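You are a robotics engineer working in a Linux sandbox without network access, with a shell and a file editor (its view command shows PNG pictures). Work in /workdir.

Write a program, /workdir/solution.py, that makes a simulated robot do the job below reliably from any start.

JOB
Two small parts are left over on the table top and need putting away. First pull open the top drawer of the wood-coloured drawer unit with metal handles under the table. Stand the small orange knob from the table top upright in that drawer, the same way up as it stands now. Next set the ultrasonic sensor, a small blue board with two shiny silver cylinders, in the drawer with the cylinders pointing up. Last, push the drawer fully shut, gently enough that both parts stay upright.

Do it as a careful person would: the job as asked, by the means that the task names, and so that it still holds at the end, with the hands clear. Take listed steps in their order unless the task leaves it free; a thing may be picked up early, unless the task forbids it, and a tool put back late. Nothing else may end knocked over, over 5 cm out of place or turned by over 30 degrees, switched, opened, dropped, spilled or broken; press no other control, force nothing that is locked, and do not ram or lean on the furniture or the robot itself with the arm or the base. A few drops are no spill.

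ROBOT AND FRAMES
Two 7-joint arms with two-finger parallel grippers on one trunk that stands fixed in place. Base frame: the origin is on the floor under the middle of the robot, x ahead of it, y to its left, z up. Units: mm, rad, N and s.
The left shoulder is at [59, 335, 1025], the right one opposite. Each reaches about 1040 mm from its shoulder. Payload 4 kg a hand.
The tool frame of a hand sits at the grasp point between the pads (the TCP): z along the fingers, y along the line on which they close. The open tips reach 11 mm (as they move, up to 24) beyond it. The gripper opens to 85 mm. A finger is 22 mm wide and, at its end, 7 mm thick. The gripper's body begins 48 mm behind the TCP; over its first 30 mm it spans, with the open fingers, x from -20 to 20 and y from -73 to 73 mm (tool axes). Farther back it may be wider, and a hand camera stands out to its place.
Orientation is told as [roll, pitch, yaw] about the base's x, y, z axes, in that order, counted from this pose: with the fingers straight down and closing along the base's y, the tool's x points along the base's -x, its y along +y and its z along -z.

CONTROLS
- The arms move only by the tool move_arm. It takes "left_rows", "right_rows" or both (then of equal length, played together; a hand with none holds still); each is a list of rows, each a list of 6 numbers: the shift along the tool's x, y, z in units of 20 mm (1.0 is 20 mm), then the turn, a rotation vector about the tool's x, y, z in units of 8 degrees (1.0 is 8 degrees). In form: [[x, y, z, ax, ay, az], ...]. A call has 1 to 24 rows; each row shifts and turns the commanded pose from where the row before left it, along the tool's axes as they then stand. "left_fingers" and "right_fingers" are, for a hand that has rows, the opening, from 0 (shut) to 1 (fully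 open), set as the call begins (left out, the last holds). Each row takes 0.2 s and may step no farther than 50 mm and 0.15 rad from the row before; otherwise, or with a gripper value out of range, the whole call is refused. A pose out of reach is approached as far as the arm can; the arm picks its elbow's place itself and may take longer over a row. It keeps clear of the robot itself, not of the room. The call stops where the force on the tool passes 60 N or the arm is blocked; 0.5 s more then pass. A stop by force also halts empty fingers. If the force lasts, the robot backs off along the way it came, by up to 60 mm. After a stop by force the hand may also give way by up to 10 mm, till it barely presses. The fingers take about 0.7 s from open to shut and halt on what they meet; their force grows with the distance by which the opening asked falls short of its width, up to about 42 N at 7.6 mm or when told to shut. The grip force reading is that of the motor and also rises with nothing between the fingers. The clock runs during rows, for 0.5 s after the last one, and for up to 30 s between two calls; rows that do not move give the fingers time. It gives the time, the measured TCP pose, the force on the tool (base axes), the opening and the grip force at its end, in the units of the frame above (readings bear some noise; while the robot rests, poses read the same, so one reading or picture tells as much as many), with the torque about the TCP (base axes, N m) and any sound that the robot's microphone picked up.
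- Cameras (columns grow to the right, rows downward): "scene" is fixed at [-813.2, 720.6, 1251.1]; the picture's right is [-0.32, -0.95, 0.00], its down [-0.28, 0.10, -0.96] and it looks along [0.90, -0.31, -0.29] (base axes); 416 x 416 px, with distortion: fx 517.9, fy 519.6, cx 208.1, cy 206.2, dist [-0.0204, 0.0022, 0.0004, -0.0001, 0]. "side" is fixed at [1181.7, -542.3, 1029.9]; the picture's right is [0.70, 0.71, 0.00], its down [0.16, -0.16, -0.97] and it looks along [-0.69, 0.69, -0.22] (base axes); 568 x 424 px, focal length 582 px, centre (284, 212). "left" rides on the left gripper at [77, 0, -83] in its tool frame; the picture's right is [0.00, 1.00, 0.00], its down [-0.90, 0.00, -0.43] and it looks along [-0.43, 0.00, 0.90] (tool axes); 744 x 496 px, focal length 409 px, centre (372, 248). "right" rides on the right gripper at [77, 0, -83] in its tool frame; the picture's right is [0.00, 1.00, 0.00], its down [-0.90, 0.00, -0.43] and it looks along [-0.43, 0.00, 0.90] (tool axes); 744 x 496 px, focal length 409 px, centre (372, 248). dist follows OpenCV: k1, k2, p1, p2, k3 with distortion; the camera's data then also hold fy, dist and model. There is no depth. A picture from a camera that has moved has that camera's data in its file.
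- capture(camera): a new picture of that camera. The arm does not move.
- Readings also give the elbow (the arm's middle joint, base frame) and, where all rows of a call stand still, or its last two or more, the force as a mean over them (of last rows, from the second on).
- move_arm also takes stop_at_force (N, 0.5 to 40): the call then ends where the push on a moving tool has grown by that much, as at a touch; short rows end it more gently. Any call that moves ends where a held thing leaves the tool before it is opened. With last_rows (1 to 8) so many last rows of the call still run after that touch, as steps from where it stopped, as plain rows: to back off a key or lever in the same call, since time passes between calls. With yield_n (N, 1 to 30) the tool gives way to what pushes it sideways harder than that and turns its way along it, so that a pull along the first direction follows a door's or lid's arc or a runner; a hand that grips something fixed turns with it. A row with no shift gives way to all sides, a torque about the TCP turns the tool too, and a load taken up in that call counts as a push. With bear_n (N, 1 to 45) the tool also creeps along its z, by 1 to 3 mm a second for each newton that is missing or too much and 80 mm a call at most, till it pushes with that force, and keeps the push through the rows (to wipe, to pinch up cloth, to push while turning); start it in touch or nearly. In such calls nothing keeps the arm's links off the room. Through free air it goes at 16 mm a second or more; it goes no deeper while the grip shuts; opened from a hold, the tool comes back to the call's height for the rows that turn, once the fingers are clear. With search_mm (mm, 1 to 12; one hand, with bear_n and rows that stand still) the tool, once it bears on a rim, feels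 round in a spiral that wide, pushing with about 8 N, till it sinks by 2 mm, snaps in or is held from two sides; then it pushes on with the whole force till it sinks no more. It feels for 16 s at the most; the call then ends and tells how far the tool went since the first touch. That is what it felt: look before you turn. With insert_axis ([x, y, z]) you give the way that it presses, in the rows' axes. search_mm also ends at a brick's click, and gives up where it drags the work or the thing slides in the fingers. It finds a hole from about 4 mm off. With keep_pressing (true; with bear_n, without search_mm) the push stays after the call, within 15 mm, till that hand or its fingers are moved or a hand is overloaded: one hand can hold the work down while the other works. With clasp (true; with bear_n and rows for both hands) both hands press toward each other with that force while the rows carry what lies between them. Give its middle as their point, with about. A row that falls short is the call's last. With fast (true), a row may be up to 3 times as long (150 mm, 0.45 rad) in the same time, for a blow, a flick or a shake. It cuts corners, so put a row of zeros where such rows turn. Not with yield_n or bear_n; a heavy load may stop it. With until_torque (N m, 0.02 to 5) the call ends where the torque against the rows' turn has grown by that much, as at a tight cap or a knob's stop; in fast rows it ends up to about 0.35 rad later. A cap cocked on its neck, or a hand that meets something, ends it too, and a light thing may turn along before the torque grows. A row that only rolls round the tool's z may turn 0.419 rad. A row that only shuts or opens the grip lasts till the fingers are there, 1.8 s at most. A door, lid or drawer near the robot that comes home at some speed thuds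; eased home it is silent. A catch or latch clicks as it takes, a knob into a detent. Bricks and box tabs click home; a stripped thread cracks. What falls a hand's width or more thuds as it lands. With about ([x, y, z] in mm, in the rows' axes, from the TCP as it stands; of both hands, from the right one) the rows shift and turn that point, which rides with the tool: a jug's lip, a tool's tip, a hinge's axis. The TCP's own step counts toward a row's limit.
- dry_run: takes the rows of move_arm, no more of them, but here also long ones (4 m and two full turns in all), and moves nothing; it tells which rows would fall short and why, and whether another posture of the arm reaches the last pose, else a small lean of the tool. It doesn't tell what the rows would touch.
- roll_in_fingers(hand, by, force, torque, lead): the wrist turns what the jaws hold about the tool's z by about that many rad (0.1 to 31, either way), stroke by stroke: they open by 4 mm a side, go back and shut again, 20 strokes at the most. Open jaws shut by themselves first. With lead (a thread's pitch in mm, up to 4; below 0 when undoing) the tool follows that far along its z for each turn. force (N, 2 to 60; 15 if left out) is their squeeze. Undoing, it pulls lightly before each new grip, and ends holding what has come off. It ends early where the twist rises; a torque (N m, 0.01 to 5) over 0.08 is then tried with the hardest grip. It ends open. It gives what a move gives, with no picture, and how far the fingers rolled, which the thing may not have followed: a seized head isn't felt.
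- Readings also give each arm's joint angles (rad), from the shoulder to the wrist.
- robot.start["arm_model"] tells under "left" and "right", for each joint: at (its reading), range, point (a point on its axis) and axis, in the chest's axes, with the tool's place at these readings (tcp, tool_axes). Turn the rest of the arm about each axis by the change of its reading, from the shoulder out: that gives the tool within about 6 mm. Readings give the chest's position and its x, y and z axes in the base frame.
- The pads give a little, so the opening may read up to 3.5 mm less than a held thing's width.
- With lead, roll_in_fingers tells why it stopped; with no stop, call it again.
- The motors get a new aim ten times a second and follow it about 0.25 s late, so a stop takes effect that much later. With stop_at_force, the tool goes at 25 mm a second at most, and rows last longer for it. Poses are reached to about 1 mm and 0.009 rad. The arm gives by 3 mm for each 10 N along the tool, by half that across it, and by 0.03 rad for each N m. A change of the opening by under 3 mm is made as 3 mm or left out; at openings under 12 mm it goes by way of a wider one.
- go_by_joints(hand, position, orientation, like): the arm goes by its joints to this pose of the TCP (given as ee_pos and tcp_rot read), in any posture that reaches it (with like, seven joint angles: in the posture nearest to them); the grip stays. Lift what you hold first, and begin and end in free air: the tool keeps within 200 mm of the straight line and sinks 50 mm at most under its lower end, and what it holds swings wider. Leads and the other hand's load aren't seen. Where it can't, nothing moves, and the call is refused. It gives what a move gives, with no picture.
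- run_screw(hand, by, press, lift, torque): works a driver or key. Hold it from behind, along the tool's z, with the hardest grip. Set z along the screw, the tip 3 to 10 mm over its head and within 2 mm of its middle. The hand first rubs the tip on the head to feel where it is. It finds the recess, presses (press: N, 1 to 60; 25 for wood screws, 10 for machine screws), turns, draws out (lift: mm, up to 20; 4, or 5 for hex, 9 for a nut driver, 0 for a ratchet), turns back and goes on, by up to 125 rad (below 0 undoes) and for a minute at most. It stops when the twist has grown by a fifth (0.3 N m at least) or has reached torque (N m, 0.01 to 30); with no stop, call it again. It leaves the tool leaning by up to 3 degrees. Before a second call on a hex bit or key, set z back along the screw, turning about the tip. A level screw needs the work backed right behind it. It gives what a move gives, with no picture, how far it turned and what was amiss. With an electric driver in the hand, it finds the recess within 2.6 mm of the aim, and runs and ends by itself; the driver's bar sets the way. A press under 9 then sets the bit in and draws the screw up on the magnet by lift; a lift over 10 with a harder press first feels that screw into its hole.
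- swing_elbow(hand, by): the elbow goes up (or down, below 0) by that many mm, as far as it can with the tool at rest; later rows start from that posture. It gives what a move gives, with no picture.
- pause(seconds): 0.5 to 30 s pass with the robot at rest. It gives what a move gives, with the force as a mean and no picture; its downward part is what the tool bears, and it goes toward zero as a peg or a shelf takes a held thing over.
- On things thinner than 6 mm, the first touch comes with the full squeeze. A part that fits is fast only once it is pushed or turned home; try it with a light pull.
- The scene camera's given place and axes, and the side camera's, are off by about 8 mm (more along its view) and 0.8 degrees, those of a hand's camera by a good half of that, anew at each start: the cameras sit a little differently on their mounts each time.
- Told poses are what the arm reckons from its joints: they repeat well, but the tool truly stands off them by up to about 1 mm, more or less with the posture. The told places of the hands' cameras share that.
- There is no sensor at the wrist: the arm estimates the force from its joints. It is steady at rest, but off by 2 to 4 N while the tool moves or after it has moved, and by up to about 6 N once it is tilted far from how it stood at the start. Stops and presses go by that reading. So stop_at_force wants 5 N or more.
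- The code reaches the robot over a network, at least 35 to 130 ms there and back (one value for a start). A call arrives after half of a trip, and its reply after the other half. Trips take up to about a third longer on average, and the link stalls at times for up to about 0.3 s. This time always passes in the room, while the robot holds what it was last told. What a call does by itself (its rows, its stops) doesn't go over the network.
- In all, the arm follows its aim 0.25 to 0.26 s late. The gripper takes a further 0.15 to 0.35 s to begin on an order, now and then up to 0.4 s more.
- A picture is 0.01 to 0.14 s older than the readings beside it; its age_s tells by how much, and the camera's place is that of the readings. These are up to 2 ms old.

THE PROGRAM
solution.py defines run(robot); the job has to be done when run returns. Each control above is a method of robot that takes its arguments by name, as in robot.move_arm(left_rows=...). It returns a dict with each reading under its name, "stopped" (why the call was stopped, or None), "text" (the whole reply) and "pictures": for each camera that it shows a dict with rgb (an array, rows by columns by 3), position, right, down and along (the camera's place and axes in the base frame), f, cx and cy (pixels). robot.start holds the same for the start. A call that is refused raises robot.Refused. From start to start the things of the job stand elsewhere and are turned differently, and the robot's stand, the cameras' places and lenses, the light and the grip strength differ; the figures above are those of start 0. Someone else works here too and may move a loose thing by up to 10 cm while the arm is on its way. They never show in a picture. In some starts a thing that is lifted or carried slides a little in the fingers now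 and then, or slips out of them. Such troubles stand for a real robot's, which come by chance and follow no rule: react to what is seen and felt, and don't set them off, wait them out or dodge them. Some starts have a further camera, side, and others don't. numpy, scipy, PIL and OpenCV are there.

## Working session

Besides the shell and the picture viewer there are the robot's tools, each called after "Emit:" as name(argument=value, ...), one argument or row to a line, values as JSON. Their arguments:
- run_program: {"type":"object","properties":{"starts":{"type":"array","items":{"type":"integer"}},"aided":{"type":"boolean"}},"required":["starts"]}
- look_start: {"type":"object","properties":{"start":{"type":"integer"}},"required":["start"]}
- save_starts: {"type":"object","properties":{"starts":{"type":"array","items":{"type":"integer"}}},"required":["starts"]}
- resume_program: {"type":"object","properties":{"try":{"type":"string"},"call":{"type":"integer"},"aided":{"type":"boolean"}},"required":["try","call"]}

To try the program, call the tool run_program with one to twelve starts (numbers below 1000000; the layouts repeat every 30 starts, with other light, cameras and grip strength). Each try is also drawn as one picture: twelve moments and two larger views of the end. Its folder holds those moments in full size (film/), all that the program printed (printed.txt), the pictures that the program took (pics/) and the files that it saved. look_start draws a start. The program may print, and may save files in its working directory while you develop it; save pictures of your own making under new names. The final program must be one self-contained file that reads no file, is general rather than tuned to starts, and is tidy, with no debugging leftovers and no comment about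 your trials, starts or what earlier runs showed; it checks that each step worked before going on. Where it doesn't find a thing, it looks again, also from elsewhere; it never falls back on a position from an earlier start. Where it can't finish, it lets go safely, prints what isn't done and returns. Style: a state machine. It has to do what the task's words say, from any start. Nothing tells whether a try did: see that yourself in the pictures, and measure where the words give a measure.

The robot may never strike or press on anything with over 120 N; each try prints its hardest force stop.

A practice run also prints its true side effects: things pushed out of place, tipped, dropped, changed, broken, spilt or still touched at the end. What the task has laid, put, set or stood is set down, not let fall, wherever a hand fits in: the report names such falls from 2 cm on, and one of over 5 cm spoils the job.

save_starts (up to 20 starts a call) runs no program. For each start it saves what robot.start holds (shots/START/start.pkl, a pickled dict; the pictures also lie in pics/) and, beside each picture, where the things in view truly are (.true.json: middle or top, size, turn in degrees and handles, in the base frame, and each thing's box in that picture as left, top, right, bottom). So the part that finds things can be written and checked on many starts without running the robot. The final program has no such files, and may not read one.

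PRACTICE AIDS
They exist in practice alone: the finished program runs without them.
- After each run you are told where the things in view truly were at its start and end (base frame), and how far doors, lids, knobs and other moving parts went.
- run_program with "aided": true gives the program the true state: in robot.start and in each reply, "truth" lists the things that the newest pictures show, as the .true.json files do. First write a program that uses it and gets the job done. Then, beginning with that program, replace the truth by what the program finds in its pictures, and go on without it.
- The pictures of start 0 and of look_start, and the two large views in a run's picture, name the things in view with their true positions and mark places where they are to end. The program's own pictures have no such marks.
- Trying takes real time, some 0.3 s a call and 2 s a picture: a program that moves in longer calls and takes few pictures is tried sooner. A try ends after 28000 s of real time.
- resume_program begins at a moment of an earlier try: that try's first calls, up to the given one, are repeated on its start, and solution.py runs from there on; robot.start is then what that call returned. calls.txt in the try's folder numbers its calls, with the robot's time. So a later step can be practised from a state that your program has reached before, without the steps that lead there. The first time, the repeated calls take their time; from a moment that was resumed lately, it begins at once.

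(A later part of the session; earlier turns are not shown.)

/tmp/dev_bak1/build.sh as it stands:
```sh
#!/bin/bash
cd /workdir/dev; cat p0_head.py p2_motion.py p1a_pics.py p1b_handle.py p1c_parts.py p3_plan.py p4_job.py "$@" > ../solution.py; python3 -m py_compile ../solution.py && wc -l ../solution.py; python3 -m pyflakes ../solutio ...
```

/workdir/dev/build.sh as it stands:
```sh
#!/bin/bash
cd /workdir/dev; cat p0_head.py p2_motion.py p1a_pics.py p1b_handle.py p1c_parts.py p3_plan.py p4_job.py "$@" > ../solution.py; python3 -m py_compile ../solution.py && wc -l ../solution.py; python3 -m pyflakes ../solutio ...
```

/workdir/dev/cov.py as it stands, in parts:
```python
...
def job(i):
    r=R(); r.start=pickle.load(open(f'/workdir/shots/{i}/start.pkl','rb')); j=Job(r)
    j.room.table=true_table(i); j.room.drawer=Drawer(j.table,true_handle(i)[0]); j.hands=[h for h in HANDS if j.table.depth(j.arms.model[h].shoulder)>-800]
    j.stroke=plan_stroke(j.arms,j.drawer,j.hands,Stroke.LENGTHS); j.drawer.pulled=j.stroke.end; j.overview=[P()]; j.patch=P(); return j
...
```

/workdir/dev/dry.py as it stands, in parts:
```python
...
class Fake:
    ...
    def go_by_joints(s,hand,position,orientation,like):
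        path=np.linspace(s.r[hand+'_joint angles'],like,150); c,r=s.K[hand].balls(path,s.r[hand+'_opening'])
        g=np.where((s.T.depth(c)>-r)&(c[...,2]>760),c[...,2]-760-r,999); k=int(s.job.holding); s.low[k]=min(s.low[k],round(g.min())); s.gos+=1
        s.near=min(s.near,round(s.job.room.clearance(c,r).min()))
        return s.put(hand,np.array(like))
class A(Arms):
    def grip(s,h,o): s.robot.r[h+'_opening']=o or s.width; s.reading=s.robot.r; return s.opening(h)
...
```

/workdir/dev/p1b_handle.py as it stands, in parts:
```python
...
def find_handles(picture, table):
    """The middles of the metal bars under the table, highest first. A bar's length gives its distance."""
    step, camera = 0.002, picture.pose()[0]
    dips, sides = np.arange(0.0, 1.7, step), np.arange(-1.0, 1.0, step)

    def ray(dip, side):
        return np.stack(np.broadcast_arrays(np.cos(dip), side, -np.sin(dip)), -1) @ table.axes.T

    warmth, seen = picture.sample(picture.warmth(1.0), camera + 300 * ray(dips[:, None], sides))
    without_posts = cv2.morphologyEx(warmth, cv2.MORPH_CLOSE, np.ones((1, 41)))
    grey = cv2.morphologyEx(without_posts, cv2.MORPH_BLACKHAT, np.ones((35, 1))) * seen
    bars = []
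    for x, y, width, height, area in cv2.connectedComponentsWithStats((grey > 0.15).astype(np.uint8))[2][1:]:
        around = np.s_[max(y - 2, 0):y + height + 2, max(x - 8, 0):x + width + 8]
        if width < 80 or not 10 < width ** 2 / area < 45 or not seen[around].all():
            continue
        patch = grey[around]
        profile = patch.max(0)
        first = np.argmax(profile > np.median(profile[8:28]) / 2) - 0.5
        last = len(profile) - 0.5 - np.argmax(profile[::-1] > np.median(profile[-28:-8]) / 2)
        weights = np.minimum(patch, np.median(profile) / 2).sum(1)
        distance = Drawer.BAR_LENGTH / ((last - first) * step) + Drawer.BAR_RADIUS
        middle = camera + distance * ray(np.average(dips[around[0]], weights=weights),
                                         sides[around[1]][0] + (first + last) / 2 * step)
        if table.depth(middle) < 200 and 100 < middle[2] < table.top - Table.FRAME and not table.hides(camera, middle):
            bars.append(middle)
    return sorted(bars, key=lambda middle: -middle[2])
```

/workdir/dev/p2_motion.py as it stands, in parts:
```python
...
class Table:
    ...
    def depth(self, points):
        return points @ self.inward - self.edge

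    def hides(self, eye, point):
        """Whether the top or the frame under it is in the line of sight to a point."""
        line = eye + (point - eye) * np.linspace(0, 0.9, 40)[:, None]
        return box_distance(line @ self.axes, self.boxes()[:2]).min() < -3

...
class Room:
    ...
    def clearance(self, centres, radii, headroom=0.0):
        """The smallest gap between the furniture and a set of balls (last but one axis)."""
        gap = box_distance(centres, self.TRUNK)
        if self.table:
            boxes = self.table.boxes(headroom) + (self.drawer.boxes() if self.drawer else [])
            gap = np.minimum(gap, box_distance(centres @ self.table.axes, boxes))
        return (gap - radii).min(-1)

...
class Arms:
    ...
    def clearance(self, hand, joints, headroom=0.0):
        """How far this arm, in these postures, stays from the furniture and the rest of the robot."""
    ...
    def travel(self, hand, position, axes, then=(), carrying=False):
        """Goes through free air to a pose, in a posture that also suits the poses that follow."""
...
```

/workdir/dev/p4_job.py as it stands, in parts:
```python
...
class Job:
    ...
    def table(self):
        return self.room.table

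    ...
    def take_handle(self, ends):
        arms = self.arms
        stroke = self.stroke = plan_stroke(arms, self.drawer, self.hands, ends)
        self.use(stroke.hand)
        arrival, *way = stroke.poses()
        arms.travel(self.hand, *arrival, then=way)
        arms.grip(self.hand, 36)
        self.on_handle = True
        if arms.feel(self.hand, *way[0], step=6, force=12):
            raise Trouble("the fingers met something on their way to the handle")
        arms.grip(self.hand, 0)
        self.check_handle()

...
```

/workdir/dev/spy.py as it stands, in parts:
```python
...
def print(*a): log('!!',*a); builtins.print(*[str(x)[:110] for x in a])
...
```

```bash
cd /workdir/dev; python3 - <<'E'
def rep(a,b):
    global s
    assert s.count(a)==1,a
    s=s.replace(a,b)
s=open('p1b_handle.py').read()
rep('''        if table.depth(middle) < 200 and 100 < middle[2] < table.top - Table.FRAME and not table.hides(camera, middle):
            bars.append(middle)
    return sorted(bars, key=lambda middle: -middle[2])
''','''        if table.depth(middle) < 200 and 100 < middle[2] < table.top - Table.FRAME:
            bars.append(middle)
    return sorted((bar for bar in bars if not table.hides(camera, bar)), key=lambda bar: -bar[2])
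''')
open('p1b_handle.py','w').write(s)
s=open('dry.py').read()
rep("        s.near=min(s.near,round(s.job.room.clearance(c,r).min()))\n","""        cl=s.job.room.clearance(c,r); s.near=min(s.near,round(cl.min()))
        if os.environ.get('V') and cl.min()<32:
            i=cl.argmin(); b=np.argmin([s.job.room.clearance(c[i,k:k+1],r[k:k+1]) for k in range(len(r))]); print('   go',s.gos,hand,round(cl.min()),'share',round(i/149,2),'ball',b,c[i,b].round(),'op',s.r[hand+'_opening'])
""")
open('dry.py','w').write(s)
E
V=1 OMP_NUM_THREADS=1 python3 dry.py 6 9 0
```

```text
   go 14 right 11 share 1.0 ball 4 [ 714. -170.  610.] op 85.1
   go 26 right 23 share 1.0 ball 3 [ 426. -170.  583.] op 61.0
   go 27 right 27 share 0.0 ball 5 [ 693. -170.  603.] op 30
6 0 ['l', 'r'] ['r0', 'r1', 'r1', 'r', ('r', 'r'), ('r', 'r')] low 76 41 near 11 gos 29 fail 0 maxvia (2, 2.1) cpu 2.1
   go 14 right 10 share 1.0 ball 4 [ 668. -192.  607.] op 85.1
   go 15 right 32 share 0.0 ball 3 [ 366. -204.  569.] op 30
   go 26 right 21 share 1.0 ball 3 [ 377. -202.  581.] op 61.0
   go 27 right 25 share 0.0 ball 5 [ 647. -188.  601.] op 30
15 0 ['l', 'r'] ['r0', 'r1', 'r1', 'r', ('r', 'r'), ('r', 'r')] low 75 41 near 10 gos 29 fail 0 maxvia (2, 2.5) cpu 2.5
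   go 15 right 11 share 1.0 ball 4 [ 714. -170.  610.] op 85.1
   go 32 right 23 share 1.0 ball 3 [ 426. -170.  583.] op 61.0
   go 33 right 27 share 0.0 ball 5 [ 693. -170.  603.] op 30
24 0 ['l', 'r'] ['r0', 'r1', 'r1', 'r', ('l', 'l'), ('l', 'r')] low 82 39 near 11 gos 36 fail 0 maxvia (2, 2.3) cpu 2.3
```

```bash
cd /workdir/dev; python3 - <<'E'
def rep(a,b):
    global s
    assert s.count(a)==1,a
    s=s.replace(a,b)
s=open('p4_job.py').read()
rep('''        arms.travel(self.hand, *arrival, then=way)
        arms.grip(self.hand, 36)
''','''        arms.grip(self.hand, 36)
        arms.travel(self.hand, *arrival, then=way)
''')
open('p4_job.py','w').write(s)
E
(OMP_NUM_THREADS=1 timeout 570 python3 dry.py 0 2 1 2 > /tmp/c0.txt 2>&1 & OMP_NUM_THREADS=1 timeout 570 python3 dry.py 1 2 1 2 > /tmp/c1.txt 2>&1; wait); cat /tmp/c0.txt /tmp/c1.txt | tr -d "'" | awk '{print}' | sed 's/\[l, r\] //' | cut -c1-120; ./build.sh spy.py
```

```text
0 1 [l] [l0, l1, l1, l, (l, l), (l, l)] low 86 40 near 28 gos 29 fail 0 maxvia (2, 2.7) cpu 2.7
2 1 [r0, r1, r1, r, (r, r), (r, r)] low 82 40 near 26 gos 31 fail 0 maxvia (2, 2.3) cpu 2.3
4 1 [r0, r1, r1, r, (l, l), (l, r)] low 81 43 near 26 gos 37 fail 0 maxvia (2, 2.6) cpu 2.6
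6 1 [r0, r1, r1, r, (r, r), (r, r)] low 76 42 near 26 gos 29 fail 0 maxvia (2, 2.3) cpu 2.3
8 1 [r0, r1, r1, r, (r, l), (l, r)] low 81 40 near 23 gos 36 fail 0 maxvia (2, 2.2) cpu 2.2
10 1 [r0, r1, r1, r, (r, l), (l, r)] low 77 40 near 26 gos 35 fail 0 maxvia (2, 2.0) cpu 2.0
12 1 [r0, r1, r1, r, (r, r), (r, r)] low 78 39 near 26 gos 31 fail 0 maxvia (2, 1.7) cpu 1.7
14 1 [r0, r1, r1, r, (r, r), (r, r)] low 72 42 near 26 gos 30 fail 0 maxvia (2, 2.1) cpu 2.1
16 1 [r0, r1, r1, r, (r, l), (r, r)] low 74 42 near 26 gos 33 fail 0 maxvia (2, 1.8) cpu 1.8
18 1 [r0, r1, r1, r, (r, r), (r, r)] low 74 40 near 23 gos 29 fail 0 maxvia (2, 2.2) cpu 2.2
20 1 [r0, r1, r1, r, (r, l), (r, r)] low 76 42 near 26 gos 33 fail 0 maxvia (2, 1.8) cpu 1.8
22 1 [r0, r1, r1, r, (r, r), (r, r)] low 79 43 near 26 gos 31 fail 0 maxvia (2, 1.9) cpu 1.9
24 1 [r0, r1, r1, r, (l, l), (l, r)] low 76 41 near 26 gos 34 fail 0 maxvia (2, 1.8) cpu 1.8
26 1 [r0, r1, r1, r, (r, l), (r, r)] low 109 43 near 26 gos 32 fail 0 maxvia (2, 1.8) cpu 1.8
28 1 [r0, r1, r1, r, (r, l), (l, l)] low 82 39 near 26 gos 37 fail 0 maxvia (2, 1.9) cpu 1.9
0 2 [l] [l0, l1, l1, l, (l, l), (l, l)] low 77 39 near 28 gos 30 fail 0 maxvia (2, 2.3) cpu 2.3
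2 2 [r0, r1, r1, r, (r, l), (l, l)] low 75 39 near 25 gos 35 fail 0 maxvia (2, 1.7) cpu 1.7
4 2 [r0, r1, r1, l, (l, l), (l, l)] low 82 40 near 22 gos 40 fail 0 maxvia (2, 1.7) cpu 1.7
6 2 [r0, r1, r1, r, (r, r), (r, r)] low 83 42 near 25 gos 30 fail 0 maxvia (2, 1.7) cpu 1.7
8 2 [r0, r1, r1, r, (r, l), (l, l)] low 81 41 near 22 gos 36 fail 0 maxvia (2, 1.8) cpu 1.8
10 2 [r0, r1, r1, r, (r, l), (l, l)] low 82 42 near 25 gos 37 fail 0 maxvia (2, 1.7) cpu 1.7
12 2 [r0, r1, r1, r, (r, r), (l, l)] low 75 43 near 25 gos 34 fail 0 maxvia (2, 1.7) cpu 1.7
14 2 [r0, r1, r1, r, (r, l), (l, l)] low 87 43 near 25 gos 34 fail 0 maxvia (2, 1.8) cpu 1.8
16 2 [r0, r1, r1, r, (l, l), (r, r)] low 94 42 near 25 gos 32 fail 0 maxvia (2, 1.7) cpu 1.7
18 2 [r0, r1, r1, r, (r, r), (r, l)] low 76 43 near 22 gos 33 fail 0 maxvia (2, 1.7) cpu 1.7
20 2 [r0, r1, r1, r, (l, l), (l, l)] low 86 40 near 25 gos 33 fail 0 maxvia (2, 1.8) cpu 1.8
22 2 [r0, r1, r1, l, (r, r), (r, l)] low 77 43 near 22 gos 40 fail 0 maxvia (2, 1.8) cpu 1.8
24 2 [r0, r1, r1, r, (l, l), (l, l)] low 78 41 near 25 gos 35 fail 0 maxvia (2, 1.7) cpu 1.7
26 2 [r0, r1, r1, r, (r, l), (r, r)] low 91 43 near 25 gos 32 fail 0 maxvia (2, 1.7) cpu 1.7
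28 2 [r0, r1, r1, r, (l, l), (l, l)] low 79 41 near 25 gos 36 fail 0 maxvia (2, 1.7) cpu 1.7
1 1 [r0, r1, r1, r, (r, r), (r, r)] low 74 43 near 23 gos 29 fail 0 maxvia (2, 2.2) cpu 2.2
3 1 [r0, r1, r1, r, (r, l), (r, r)] low 84 42 near 26 gos 32 fail 0 maxvia (2, 2.0) cpu 2.0
5 1 [r0, r1, r1, r, (r, l), (l, r)] low 85 37 near 26 gos 36 fail 0 maxvia (3, 2.4) cpu 2.4
7 1 [r1, r1, r1, r, (l, l), (l, l)] low 83 40 near 28 gos 36 fail 0 maxvia (2, 1.8) cpu 1.8
9 1 [r0, r1, r1, r, (r, r), (r, r)] low 81 40 near 26 gos 29 fail 0 maxvia (2, 1.9) cpu 1.9
11 1 [r0, r1, r1, r, (r, l), (l, r)] low 75 39 near 26 gos 39 fail 0 maxvia (3, 2.7) cpu 2.7
13 1 [r0, r1, r1, r, (r, r), (r, r)] low 77 42 near 26 gos 29 fail 0 maxvia (2, 1.7) cpu 1.7
15 1 [r0, r1, r1, r, (r, r), (r, r)] low 81 40 near 23 gos 32 fail 0 maxvia (2, 2.1) cpu 2.1
17 1 [r0, r1, r1, r, (l, l), (r, r)] low 98 42 near 26 gos 32 fail 0 maxvia (2, 1.7) cpu 1.7
19 1 [r0, r1, r1, r, (r, l), (r, r)] low 84 43 near 26 gos 33 fail 0 maxvia (2, 1.7) cpu 1.7
21 1 [r0, r1, r1, l, (l, l), (l, r)] low 74 42 near 26 gos 37 fail 0 maxvia (2, 1.8) cpu 1.8
23 1 [r0, r1, r1, r, (l, l), (l, r)] low 76 41 near 26 gos 34 fail 0 maxvia (2, 2.1) cpu 2.1
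25 1 [r0, r1, r1, r, (r, l), (r, r)] low 79 42 near 26 gos 31 fail 0 maxvia (2, 1.8) cpu 1.8
27 1 [r0, r1, r1, r, (l, l), (r, r)] low 106 42 near 26 gos 33 fail 0 maxvia (2, 1.8) cpu 1.8
29 1 [l] [l0, l1, l1, l, (l, l), (l, l)] low 75 40 near 28 gos 28 fail 0 maxvia (2, 2.1) cpu 2.1
1 2 [r0, r1, r1, r, (r, r), (r, r)] low 80 40 near 22 gos 32 fail 0 maxvia (3, 2.8) cpu 2.8
3 2 [r0, r1, r1, r, (r, l), (r, r)] low 80 42 near 25 gos 33 fail 0 maxvia (2, 1.9) cpu 1.9
5 2 [r0, r1, r1, r, (l, l), (l, l)] low 83 40 near 25 gos 37 fail 0 maxvia (2, 1.6) cpu 1.6
7 2 [r1, r1, r1, r, (l, l), (l, r)] low 92 40 near 28 gos 33 fail 0 maxvia (2, 1.2) cpu 1.2
9 2 [r0, r1, r1, r, (r, l), (l, l)] low 83 40 near 25 gos 34 fail 0 maxvia (2, 1.6) cpu 1.6
11 2 [r0, r1, r1, r, (l, l), (l, l)] low 86 40 near 25 gos 36 fail 0 maxvia (2, 1.7) cpu 1.7
13 2 [r0, r1, r1, r, (r, r), (r, r)] low 74 43 near 25 gos 29 fail 0 maxvia (2, 1.6) cpu 1.6
15 2 [r0, r1, r1, r, (r, r), (r, r)] low 77 41 near 22 gos 29 fail 0 maxvia (2, 1.7) cpu 1.7
17 2 [r0, r1, r1, r, (l, l), (r, r)] low 94 40 near 25 gos 32 fail 0 maxvia (2, 1.7) cpu 1.7
19 2 [r0, r1, r1, r, (r, l), (l, r)] low 87 41 near 25 gos 34 fail 0 maxvia (2, 1.7) cpu 1.7
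21 2 [r0, r1, r1, l, (l, l), (l, l)] low 78 41 near 25 gos 33 fail 0 maxvia (2, 1.6) cpu 1.6
23 2 [r0, r1, r1, r, (l, l), (l, l)] low 78 41 near 25 gos 35 fail 0 maxvia (2, 1.7) cpu 1.7
25 2 [r0, r1, r1, r, (r, l), (r, r)] low 82 42 near 25 gos 33 fail 0 maxvia (2, 1.8) cpu 1.8
27 2 [r0, r1, r1, r, (l, l), (r, r)] low 91 42 near 25 gos 34 fail 0 maxvia (2, 1.7) cpu 1.7
29 2 [l] [l0, l1, l1, l, (l, l), (l, l)] low 76 41 near 28 gos 28 fail 0 maxvia (2, 1.7) cpu 1.7
1604 ../solution.py
```

Emit:
run_program(
  starts=[157,187,138,151,158,165,149,150,155,124,142,122],
)

```text
start 157: the program ran to its end; ended at 630 s after 242 calls; force stops 0; side effects: none; picture: runs/023_start157/film.png
truly, at the start (base frame, mm): top pedestal drawer middle [971.0, 236.0, 503.0], slid to 0.0 (shut 0.0, open 455.0); spare knob middle [707.0, 303.0, 767.0], turned -159.0 degrees; ultrasonic sensor middle [661.0, 108.0, 768.0], turned -26.0 degrees; steel parts dish middle [767.0, 435.0, 781.0], turned -45.0 degrees; cross screwdriver middle [710.0, 562.0, 775.0], turned 41.0 degrees; soldering tile middle [905.0, 319.0, 763.0], turned -43.0 degrees; cell tester middle [631.0, 606.0, 776.0], turned -45.0 degrees
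truly, at the end (base frame, mm): top pedestal drawer middle [971.0, 236.0, 503.0], slid to -0.0 (shut 0.0, open 455.0); spare knob middle [892.0, 227.0, 498.0], turned -174.0 degrees; ultrasonic sensor middle [821.0, 221.0, 498.0], turned 16.0 degrees; ribbon end middle [523.0, 718.0, 763.0], turned to -0.0 degrees (shut 0.0, open 75.0); ribbon end middle [534.0, 707.0, 763.0], turned to -0.0 degrees (shut 0.0, open 75.0); 9 volt battery middle [412.0, 799.0, 768.0], turned -45.0 degrees; AA battery middle [382.0, 824.0, 767.0], turned 45.0 degrees; AA battery middle [372.0, 834.0, 767.0], turned 45.0 degrees; AA battery middle [362.0, 844.0, 767.0], turned 45.0 degrees; cell tester middle [631.0, 606.0, 776.0], turned -45.0 degrees; AA battery middle [352.0, 854.0, 767.0], turned 45.0 degrees; servo middle [524.0, 821.0, 766.0], turned -45.0 degrees; ribbon end middle [599.0, 772.0, 763.0], turned to 0.0 degrees (shut 0.0, open 75.0); motor shield middle [425.0, 900.0, 770.0], turned -45.0 degrees; battery holder middle [311.0, 895.0, 767.0], turned -45.0 degrees; cross screwdriver middle [710.0, 562.0, 775.0], turned 41.0 degrees
truly, parts that move: top pedestal drawer slides from 0 (shut) to 455 (open) mm: 0 at the start, 0 to 340 on the way, -0 at the end; speed dial turns from -120 (shut) to 120 (open) degrees: -120 at the start, -120 to -120 on the way, -120 at the end; servo dial turns from -120 (shut) to 120 (open) degrees: -120 at the start, -120 to -120 on the way, -120 at the end; fan rotor turns from 0 (shut) to 360 (open) degrees: 0 at the start, 0 to 0 on the way, 0 at the end; solder wire turns from 0 (shut) to 70 (open) degrees: 0 at the start, 0 to 0 on the way, 0 at the end; drive tester switch turns from 11 (shut) to -11 (open) degrees: 11 at the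 start, 11 to 11 on the way, 11 at the end; ribbon end turns from 0 (shut) to 75 (open) degrees: -0 at the start, -0 to -0 on the way, -0 at the end; ribbon end turns from 0 (shut) to 75 (open) degrees: -0 at the start, -0 to -0 on the way, -0 at the end
set_part_down: stopped in row 8 (left hand): the held thing left the tool; the commanded pose is now the measu
carry_part: stopped (right hand): the held thing left the tool; the commanded pose is now the measured one
carry_part: stopped (right hand): the held thing left the tool; the commanded pose is now the measured one
carry_part: stopped (right hand): the held thing left the tool; the commanded pose is now the measured one
take_part: stopped in row 4 (right hand): the held thing left the tool; the commanded pose is now the measured
carry_part: stopped (right hand): the held thing left the tool; the commanded pose is now the measured one
carry_part: stopped (right hand): the held thing left the tool; the commanded pose is now the measured one
The job is done.

start 187: the program ran to its end; ended at 232 s after 89 calls; force stops 0; side effects: none; picture: runs/023_start187/film.png
truly, at the start (base frame, mm): top pedestal drawer middle [971.0, 236.0, 503.0], slid to 0.0 (shut 0.0, open 455.0); spare knob middle [707.0, 303.0, 767.0], turned -159.0 degrees; ultrasonic sensor middle [661.0, 108.0, 768.0], turned -26.0 degrees; steel parts dish middle [767.0, 435.0, 781.0], turned -45.0 degrees; test key middle [636.0, 574.0, 783.0], slid to -0.0 (shut 0.0, open 3.0)
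truly, at the end (base frame, mm): top pedestal drawer middle [971.0, 236.0, 503.0], slid to -0.0 (shut 0.0, open 455.0); spare knob middle [952.0, 148.0, 498.0], turned 170.0 degrees; ultrasonic sensor middle [906.0, 237.0, 498.0], turned 11.0 degrees; battery clip middle [479.0, 709.0, 763.0], turned -50.0 degrees; battery lead middle [451.0, 731.0, 762.0]; barrel plug middle [452.0, 770.0, 764.0], turned -44.0 degrees; ribbon end middle [523.0, 718.0, 763.0], turned to -0.0 degrees (shut 0.0, open 75.0); ribbon end middle [534.0, 707.0, 763.0], turned to -0.0 degrees (shut 0.0, open 75.0); 9 volt battery middle [412.0, 799.0, 768.0], turned -45.0 degrees; ribbon span middle [540.0, 741.0, 764.0], turned to -0.7 degrees (shut 0.0, open 75.0); ribbon span middle [550.0, 731.0, 764.0], turned to -0.8 degrees (shut 0.0, open 75.0); AA battery middle [382.0, 824.0, 767.0], turned 45.0 degrees; AA battery middle [372.0, 834.0, 767.0], turned 45.0 degrees; jumper ribbon middle [551.0, 755.0, 765.0], turned -45.0 degrees; jumper ribbon middle [562.0, 745.0, 765.0], turned -45.0 degrees; test key middle [636.0, 574.0, 783.0], slid to -0.0 (shut 0.0, open 3.0)
truly, parts that move: top pedestal drawer slides from 0 (shut) to 455 (open) mm: 0 at the start, 0 to 338.7 on the way, -0 at the end; test key slides from 0 (shut) to 3 (open) mm: -0 at the start, -0 to -0 on the way, -0 at the end; speed dial turns from -120 (shut) to 120 (open) degrees: -120 at the start, -120 to -120 on the way, -120 at the end; servo dial turns from -120 (shut) to 120 (open) degrees: -120 at the start, -120 to -120 on the way, -120 at the end; fan rotor turns from 0 (shut) to 360 (open) degrees: 0 at the start, 0 to 0 on the way, 0 at the end; solder wire turns from 0 (shut) to 70 (open) degrees: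 0 at the start, 0 to 0 on the way, 0 at the end; fume fan switch turns from 11 (shut) to -11 (open) degrees: 11 at the start, 11 to 11 on the way, 11 at the end; ribbon end turns from 0 (shut) to 75 (open) degrees: -0 at the start, -0 to -0 on the way, -0 at the end
The job is done.

start 138: the program ran to its end; ended at 254 s after 96 calls; force stops 0; side effects: none; picture: runs/023_start138/film.png
truly, at the start (base frame, mm): top pedestal drawer middle [953.0, -220.0, 503.0], slid to 0.0 (shut 0.0, open 455.0); spare knob middle [808.0, -151.0, 767.0], turned 177.0 degrees; ultrasonic sensor middle [657.0, -148.0, 768.0], turned -142.0 degrees; sponge middle [710.0, -510.0, 776.0]; pliers middle [768.0, -368.0, 768.0], turned -20.0 degrees; kitchen scale tare button middle [804.0, -555.0, 779.0], slid to -0.0 (shut 0.0, open 2.0)
truly, at the end (base frame, mm): top pedestal drawer middle [953.0, -220.0, 503.0], slid to -0.0 (shut 0.0, open 455.0); spare knob middle [905.0, -171.0, 498.0], turned -179.0 degrees; ultrasonic sensor middle [884.0, -316.0, 498.0], turned 170.0 degrees; sponge middle [710.0, -510.0, 776.0]
truly, parts that move: top pedestal drawer slides from 0 (shut) to 455 (open) mm: 0 at the start, 0 to 338.8 on the way, -0 at the end; kitchen scale tare button slides from 0 (shut) to 2 (open) mm: -0 at the start, -0 to -0 on the way, -0 at the end; test key slides from 0 (shut) to 3 (open) mm: -0 at the start, -0 to -0 on the way, -0 at the end; sprung contact slides from 0 (shut) to 3 (open) mm: 0 at the start, 0 to 0 on the way, 0 at the end; ribbon span turns from 0 (shut) to 75 (open) degrees: 0.7 at the start, 0.7 to 0.7 on the way, 0.7 at the end; ribbon span turns from 0 (shut) to 75 (open) degrees: 0.7 at the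 start, 0.7 to 0.7 on the way, 0.7 at the end; solder wire turns from 0 (shut) to 70 (open) degrees: 0 at the start, 0 to 0 on the way, 0 at the end; solder wire turns from 0 (shut) to 70 (open) degrees: 0 at the start, 0 to 0 on the way, 0 at the end
approach_part: the sensor is not seen where it was
carry_part: stopped (right hand): the held thing left the tool; the commanded pose is now the measured one
The job is done.

start 151: the program ran to its end; ended at 254 s after 88 calls; force stops 0; side effects: none; picture: runs/023_start151/film.png
truly, at the start (base frame, mm): top pedestal drawer middle [953.0, -220.0, 503.0], slid to 0.0 (shut 0.0, open 455.0); spare knob middle [841.0, -63.0, 767.0], turned 163.0 degrees; ultrasonic sensor middle [760.0, -144.0, 768.0], turned -99.0 degrees; sponge middle [710.0, -510.0, 776.0]; pliers middle [768.0, -368.0, 768.0], turned -20.0 degrees; kitchen scale tare button middle [804.0, -555.0, 779.0], slid to -0.0 (shut 0.0, open 2.0)
truly, at the end (base frame, mm): top pedestal drawer middle [953.0, -220.0, 503.0], slid to 0.0 (shut 0.0, open 455.0); spare knob middle [903.0, -172.0, 498.0], turned 160.0 degrees; ultrasonic sensor middle [901.0, -274.0, 498.0], turned -153.0 degrees; sponge middle [710.0, -510.0, 776.0]
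truly, parts that move: top pedestal drawer slides from 0 (shut) to 455 (open) mm: 0 at the start, 0 to 336.5 on the way, 0 at the end; kitchen scale tare button slides from 0 (shut) to 2 (open) mm: -0 at the start, -0 to -0 on the way, -0 at the end; sprung contact slides from 0 (shut) to 3 (open) mm: 0 at the start, 0 to 0 on the way, 0 at the end; test key slides from 0 (shut) to 3 (open) mm: -0 at the start, -0 to -0 on the way, -0 at the end; ribbon end turns from 0 (shut) to 75 (open) degrees: -0 at the start, -0 to -0 on the way, -0 at the end; ribbon span turns from 0 (shut) to 75 (open) degrees: 0.7 at the start, 0.7 to 0.7 on the way, 0.7 at the end; solder wire turns from 0 (shut) to 70 (open) degrees: 0 at the start, 0 to 0 on the way, 0 at the end; solder wire turns from 0 (shut) to 70 (open) degrees: 0 at the start, 0 to 0 on the way, 0 at the end
The job is done.

start 158: the program ran to its end; ended at 453 s after 157 calls; force stops 0; side effects: none; picture: runs/023_start158/film.png
truly, at the start (base frame, mm): top pedestal drawer middle [953.0, -220.0, 503.0], slid to 0.0 (shut 0.0, open 455.0); spare knob middle [742.0, 90.0, 767.0], turned -8.0 degrees; ultrasonic sensor middle [660.0, 5.0, 768.0], turned -71.0 degrees; sponge middle [710.0, -510.0, 776.0]; pliers middle [768.0, -368.0, 768.0], turned -20.0 degrees
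truly, at the end (base frame, mm): top pedestal drawer middle [953.0, -220.0, 503.0], slid to 0.1 (shut 0.0, open 455.0); spare knob middle [922.0, -144.0, 498.0], turned -1.0 degrees; ultrasonic sensor middle [893.0, -273.0, 498.0], turned -54.0 degrees; sponge middle [710.0, -510.0, 776.0]
truly, parts that move: top pedestal drawer slides from 0 (shut) to 455 (open) mm: 0 at the start, 0 to 336.6 on the way, 0.1 at the end; test key slides from 0 (shut) to 3 (open) mm: -0 at the start, -0 to -0 on the way, -0 at the end; sprung contact slides from 0 (shut) to 3 (open) mm: 0 at the start, 0 to 0 on the way, 0 at the end; ribbon span turns from 0 (shut) to 75 (open) degrees: 0.7 at the start, 0.7 to 0.7 on the way, 0.7 at the end; ribbon span turns from 0 (shut) to 75 (open) degrees: 0.7 at the start, 0.7 to 0.7 on the way, 0.7 at the end; solder wire turns from 0 (shut) to 70 (open) degrees: 0 at the start, 0 to 0 on the way, 0 at the end; solder wire turns from 0 (shut) to 70 (open) degrees: 0 at the start, 0 to 0 on the way, 0 at the end; middle pedestal drawer slides from 0 (shut) to 455 (open) mm: 0 at the start, 0 to 0 on the way, 0 at the end
carry_part: stopped (left hand): the held thing left the tool; the commanded pose is now the measured one
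approach_part: the sensor is not seen where it was
The job is done.

start 165: the program ran to its end; ended at 229 s after 84 calls; force stops 0; side effects: none; picture: runs/023_start165/film.png
truly, at the start (base frame, mm): top pedestal drawer middle [953.0, -220.0, 503.0], slid to 0.0 (shut 0.0, open 455.0); spare knob middle [747.0, -201.0, 767.0], turned -10.0 degrees; ultrasonic sensor middle [644.0, -315.0, 768.0], turned 12.0 degrees; sponge middle [710.0, -510.0, 776.0]; pliers middle [768.0, -367.0, 768.0], turned -20.0 degrees
truly, at the end (base frame, mm): top pedestal drawer middle [953.0, -220.0, 503.0], slid to -0.0 (shut 0.0, open 455.0); spare knob middle [905.0, -172.0, 498.0], turned -3.0 degrees; ultrasonic sensor middle [908.0, -269.0, 498.0], turned 27.0 degrees; sponge middle [710.0, -510.0, 776.0]
truly, parts that move: top pedestal drawer slides from 0 (shut) to 455 (open) mm: 0 at the start, 0 to 338.4 on the way, -0 at the end; sprung contact slides from 0 (shut) to 3 (open) mm: 0 at the start, 0 to 0 on the way, 0 at the end; test key slides from 0 (shut) to 3 (open) mm: -0 at the start, -0 to -0 on the way, -0 at the end; ribbon span turns from 0 (shut) to 75 (open) degrees: 0.7 at the start, 0.7 to 0.7 on the way, 0.7 at the end; ribbon span turns from 0 (shut) to 75 (open) degrees: 0.7 at the start, 0.7 to 0.7 on the way, 0.7 at the end; solder wire turns from 0 (shut) to 70 (open) degrees: 0 at the start, 0 to 0 on the way, 0 at the end; solder wire turns from 0 (shut) to 70 (open) degrees: 0 at the start, 0 to 0 on the way, 0 at the end; middle pedestal drawer slides from 0 (shut) to 455 (open) mm: 0 at the start, 0 to 0 on the way, 0 at the end
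The job is done.

start 149: the program ran to its end; ended at 246 s after 97 calls; force stops 0; side effects: none; picture: runs/023_start149/film.png
truly, at the start (base frame, mm): top pedestal drawer middle [865.0, 624.0, 503.0], slid to 0.0 (shut 0.0, open 455.0); spare knob middle [507.0, 788.0, 767.0], turned 96.0 degrees; ultrasonic sensor middle [732.0, 477.0, 768.0], turned 118.0 degrees
truly, at the end (base frame, mm): top pedestal drawer middle [865.0, 624.0, 503.0], slid to -0.0 (shut 0.0, open 455.0); spare knob middle [855.0, 546.0, 498.0], turned 36.0 degrees; ultrasonic sensor middle [781.0, 616.0, 498.0], turned -172.0 degrees
truly, parts that move: top pedestal drawer slides from 0 (shut) to 455 (open) mm: 0 at the start, 0 to 338.4 on the way, -0 at the end; kitchen scale tare button slides from 0 (shut) to 2 (open) mm: -0 at the start, -0 to -0 on the way, -0 at the end; fume fan switch turns from 11 (shut) to -11 (open) degrees: 11 at the start, 11 to 11 on the way, 11 at the end; fan rotor turns from 0 (shut) to 360 (open) degrees: 0 at the start, 0 to 0 on the way, 0 at the end; solder wire turns from 0 (shut) to 70 (open) degrees: 0 at the start, 0 to 0 on the way, 0 at the end; middle pedestal drawer slides from 0 (shut) to 455 (open) mm: 0 at the start, 0 to 0 on the way, 0 at the end; test key slides from 0 (shut) to 3 (open) mm: -0 at the start, -0 to -0 on the way, -0 at the end; speed dial turns from -120 (shut) to 120 (open) degrees: -120 at the start, -120 to -120 on the way, -120 at the end
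carry_part: stopped (left hand): the held thing left the tool; the commanded pose is now the measured one
The job is done.

start 150: the program ran to its end; ended at 247 s after 91 calls; force stops 0; side effects: none; picture: runs/023_start150/film.png
truly, at the start (base frame, mm): top pedestal drawer middle [864.0, 554.0, 503.0], slid to 0.0 (shut 0.0, open 455.0); spare knob middle [518.0, 681.0, 767.0], turned -30.0 degrees; ultrasonic sensor middle [519.0, 529.0, 768.0], turned -41.0 degrees; wire offcut middle [650.0, 747.0, 775.0], turned -59.0 degrees; wire offcut middle [661.0, 753.0, 775.0], turned -47.0 degrees; steel parts dish middle [661.0, 753.0, 781.0], turned -45.0 degrees; soldering tile middle [799.0, 637.0, 763.0], turned -43.0 degrees; cross screwdriver middle [604.0, 881.0, 775.0], turned 41.0 degrees; cell tester middle [525.0, 924.0, 776.0], turned -45.0 degrees; speed dial middle [761.0, 868.0, 818.0], turned to -120.0 degrees (shut -120.0, open 120.0); servo dial middle [720.0, 909.0, 818.0], turned to -120.0 degrees (shut -120.0, open 120.0); solder reel middle [882.0, 563.0, 773.0], turned -45.0 degrees
truly, at the end (base frame, mm): top pedestal drawer middle [864.0, 554.0, 503.0], slid to -0.0 (shut 0.0, open 455.0); spare knob middle [854.0, 476.0, 498.0], turned -76.0 degrees; ultrasonic sensor middle [786.0, 546.0, 498.0], turned -3.0 degrees; steel parts dish middle [661.0, 753.0, 781.0], turned -45.0 degrees
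truly, parts that move: top pedestal drawer slides from 0 (shut) to 455 (open) mm: 0 at the start, 0 to 339 on the way, -0 at the end; speed dial turns from -120 (shut) to 120 (open) degrees: -120 at the start, -120 to -120 on the way, -120 at the end; servo dial turns from -120 (shut) to 120 (open) degrees: -120 at the start, -120 to -120 on the way, -120 at the end; kitchen scale tare button slides from 0 (shut) to 2 (open) mm: -0 at the start, -0 to -0 on the way, -0 at the end; fume fan switch turns from 11 (shut) to -11 (open) degrees: 11 at the start, 11 to 11 on the way, 11 at the end; fan rotor turns from 0 (shut) to 360 (open) degrees: 0 at the start, 0 to 0 on the way, 0 at the end; solder wire turns from 0 (shut) to 70 (open) degrees: 0 at the start, 0 to 0 on the way, 0 at the end; middle pedestal drawer slides from 0 (shut) to 455 (open) mm: 0 at the start, 0 to 0 on the way, 0 at the end
The job is done.

start 155: the program ran to its end; ended at 407 s after 128 calls; force stops 0; side effects: spare knob tipped; picture: runs/023_start155/film.png
truly, at the start (base frame, mm): top pedestal drawer middle [903.0, -70.0, 503.0], slid to 0.0 (shut 0.0, open 455.0); spare knob middle [817.0, 77.0, 767.0], turned -175.0 degrees; ultrasonic sensor middle [674.0, -36.0, 768.0], turned 46.0 degrees; sponge middle [660.0, -360.0, 776.0]; pliers middle [718.0, -217.0, 768.0], turned -20.0 degrees; kitchen scale tare button middle [754.0, -405.0, 779.0], slid to -0.0 (shut 0.0, open 2.0); kitchen scale middle [840.0, -350.0, 769.0], turned -90.0 degrees; wire offcut middle [888.0, 218.0, 775.0], turned -104.0 degrees; steel parts dish middle [900.0, 215.0, 781.0], turned -90.0 degrees
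truly, at the end (base frame, mm): top pedestal drawer middle [625.0, -70.0, 503.0], slid to 277.5 (shut 0.0, open 455.0); spare knob middle [590.0, 85.0, 500.0], turned 22.0 degrees; top pedestal drawer inside top [686.0, -70.0, 490.0], turned -90.0 degrees; ultrasonic sensor middle [674.0, -36.0, 768.0], turned 46.0 degrees
truly, parts that move: top pedestal drawer slides from 0 (shut) to 455 (open) mm: 0 at the start, 0 to 277.5 on the way, 277.5 at the end; kitchen scale tare button slides from 0 (shut) to 2 (open) mm: -0 at the start, -0 to -0 on the way, -0 at the end; solder wire turns from 0 (shut) to 70 (open) degrees: 0 at the start, 0 to 0 on the way, 0 at the end; run key slides from 0 (shut) to 3 (open) mm: -0 at the start, -0 to -0 on the way, -0 at the end; speed dial turns from -120 (shut) to 120 (open) degrees: -120 at the start, -120 to -120 on the way, -120 at the end; servo dial turns from -120 (shut) to 120 (open) degrees: -120 at the start, -120 to -120 on the way, -120 at the end; solder wire turns from 0 (shut) to 70 (open) degrees: 0 at the start, 0 to 0 on the way, 0 at the end; solder wire turns from 0 (shut) to 70 (open) degrees: 0 at the start, 0 to 0 on the way, 0 at the end
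carry_part: stopped (left hand): the held thing left the tool; the commanded pose is now the measured one
carry_part: stopped (left hand): the held thing left the tool; the commanded pose is now the measured one
The knob is nowhere to be seen.
Not done: putting the knob away, putting the sensor away, shutting the drawer.

start 124: the program ran to its end; ended at 248 s after 97 calls; force stops 0; side effects: none; picture: runs/023_start124/film.png
truly, at the start (base frame, mm): top pedestal drawer middle [953.0, -170.0, 503.0], slid to 0.0 (shut 0.0, open 455.0); spare knob middle [647.0, 232.0, 767.0], turned -30.0 degrees; ultrasonic sensor middle [801.0, 38.0, 768.0], turned -28.0 degrees; pliers middle [768.0, -318.0, 768.0], turned -20.0 degrees; sponge middle [710.0, -460.0, 776.0]
truly, at the end (base frame, mm): top pedestal drawer middle [953.0, -170.0, 503.0], slid to -0.0 (shut 0.0, open 455.0); spare knob middle [891.0, -217.0, 498.0], turned -68.0 degrees; ultrasonic sensor middle [895.0, -121.0, 498.0], turned -42.0 degrees
truly, parts that move: top pedestal drawer slides from 0 (shut) to 455 (open) mm: 0 at the start, 0 to 340 on the way, -0 at the end; test key slides from 0 (shut) to 3 (open) mm: -0 at the start, -0 to -0 on the way, -0 at the end; sprung contact slides from 0 (shut) to 3 (open) mm: 0 at the start, 0 to 0 on the way, 0 at the end; kitchen scale tare button slides from 0 (shut) to 2 (open) mm: -0 at the start, -0 to -0 on the way, -0 at the end; solder wire turns from 0 (shut) to 70 (open) degrees: 0 at the start, 0 to 0 on the way, 0 at the end; solder wire turns from 0 (shut) to 70 (open) degrees: 0 at the start, 0 to 0 on the way, 0 at the end; middle pedestal drawer slides from 0 (shut) to 455 (open) mm: 0 at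 the start, 0 to 0 on the way, 0 at the end; fume fan switch turns from 11 (shut) to -11 (open) degrees: 11 at the start, 11 to 11 on the way, 11 at the end
approach_part: the sensor is not seen where it was
The job is done.

start 142: the program ran to its end; ended at 252 s after 86 calls; force stops 0; side effects: none; picture: runs/023_start142/film.png
truly, at the start (base frame, mm): top pedestal drawer middle [953.0, -170.0, 503.0], slid to 0.0 (shut 0.0, open 455.0); spare knob middle [862.0, -21.0, 767.0], turned 140.0 degrees; ultrasonic sensor middle [701.0, -108.0, 768.0], turned -111.0 degrees; sponge middle [710.0, -460.0, 776.0]; pliers middle [768.0, -318.0, 768.0], turned -20.0 degrees; kitchen scale tare button middle [804.0, -505.0, 779.0], slid to -0.0 (shut 0.0, open 2.0); kitchen scale middle [890.0, -450.0, 769.0], turned -90.0 degrees
truly, at the end (base frame, mm): top pedestal drawer middle [953.0, -170.0, 503.0], slid to 0.1 (shut 0.0, open 455.0); spare knob middle [922.0, -220.0, 498.0], turned 129.0 degrees; ultrasonic sensor middle [903.0, -123.0, 498.0], turned -159.0 degrees
truly, parts that move: top pedestal drawer slides from 0 (shut) to 455 (open) mm: 0 at the start, 0 to 339.6 on the way, 0.1 at the end; kitchen scale tare button slides from 0 (shut) to 2 (open) mm: -0 at the start, -0 to -0 on the way, -0 at the end; test key slides from 0 (shut) to 3 (open) mm: -0 at the start, -0 to -0 on the way, -0 at the end; sprung contact slides from 0 (shut) to 3 (open) mm: 0 at the start, 0 to 0 on the way, 0 at the end; servo dial turns from -120 (shut) to 120 (open) degrees: -120 at the start, -120 to -120 on the way, -120 at the end; solder wire turns from 0 (shut) to 70 (open) degrees: 0 at the start, 0 to 0 on the way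, 0 at the end; solder wire turns from 0 (shut) to 70 (open) degrees: 0 at the start, 0 to 0 on the way, 0 at the end; middle pedestal drawer slides from 0 (shut) to 455 (open) mm: 0 at the start, 0 to 0 on the way, 0 at the end
The job is done.

start 122: the program ran to its end; ended at 439 s after 107 calls; force stops 0; side effects: range sensor on the floor; range sensor was dropped, not set down; ultrasonic sensor was let fall 77 cm into its place; picture: runs/023_start122/film.png
truly, at the start (base frame, mm): top pedestal drawer middle [1003.0, -220.0, 503.0], slid to 0.0 (shut 0.0, open 455.0); spare knob middle [692.0, -191.0, 767.0], turned -56.0 degrees; ultrasonic sensor middle [872.0, -13.0, 768.0], turned 118.0 degrees; sponge middle [760.0, -510.0, 776.0]; pliers middle [818.0, -367.0, 768.0], turned -20.0 degrees
truly, at the end (base frame, mm): top pedestal drawer middle [663.0, -220.0, 503.0], slid to 339.3 (shut 0.0, open 455.0); spare knob middle [617.0, -170.0, 498.0], turned -52.0 degrees; top pedestal drawer inside top [724.0, -220.0, 490.0], turned -90.0 degrees; ultrasonic sensor middle [617.0, 119.0, 8.0], turned 123.0 degrees
truly, parts that move: top pedestal drawer slides from 0 (shut) to 455 (open) mm: 0 at the start, 0 to 339.3 on the way, 339.3 at the end; test key slides from 0 (shut) to 3 (open) mm: -0 at the start, -0 to -0 on the way, -0 at the end; sprung contact slides from 0 (shut) to 3 (open) mm: 0 at the start, 0 to 0 on the way, 0 at the end; ribbon span turns from 0 (shut) to 75 (open) degrees: -0.8 at the start, -0.8 to -0.8 on the way, -0.8 at the end; ribbon span turns from 0 (shut) to 75 (open) degrees: 0.7 at the start, 0.7 to 0.7 on the way, 0.7 at the end; kitchen scale tare button slides from 0 (shut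) to 2 (open) mm: -0 at the start, -0 to -0 on the way, -0 at the end; solder wire turns from 0 (shut) to 70 (open) degrees: 0 at the start, 0 to 0 on the way, 0 at the end; solder wire turns from 0 (shut) to 70 (open) degrees: 0 at the start, 0 to 0 on the way, 0 at the end
carry_part: stopped (right hand): the held thing left the tool; the commanded pose is now the measured one
The sensor is nowhere to be seen.
Not done: putting the sensor away, shutting the drawer.
```

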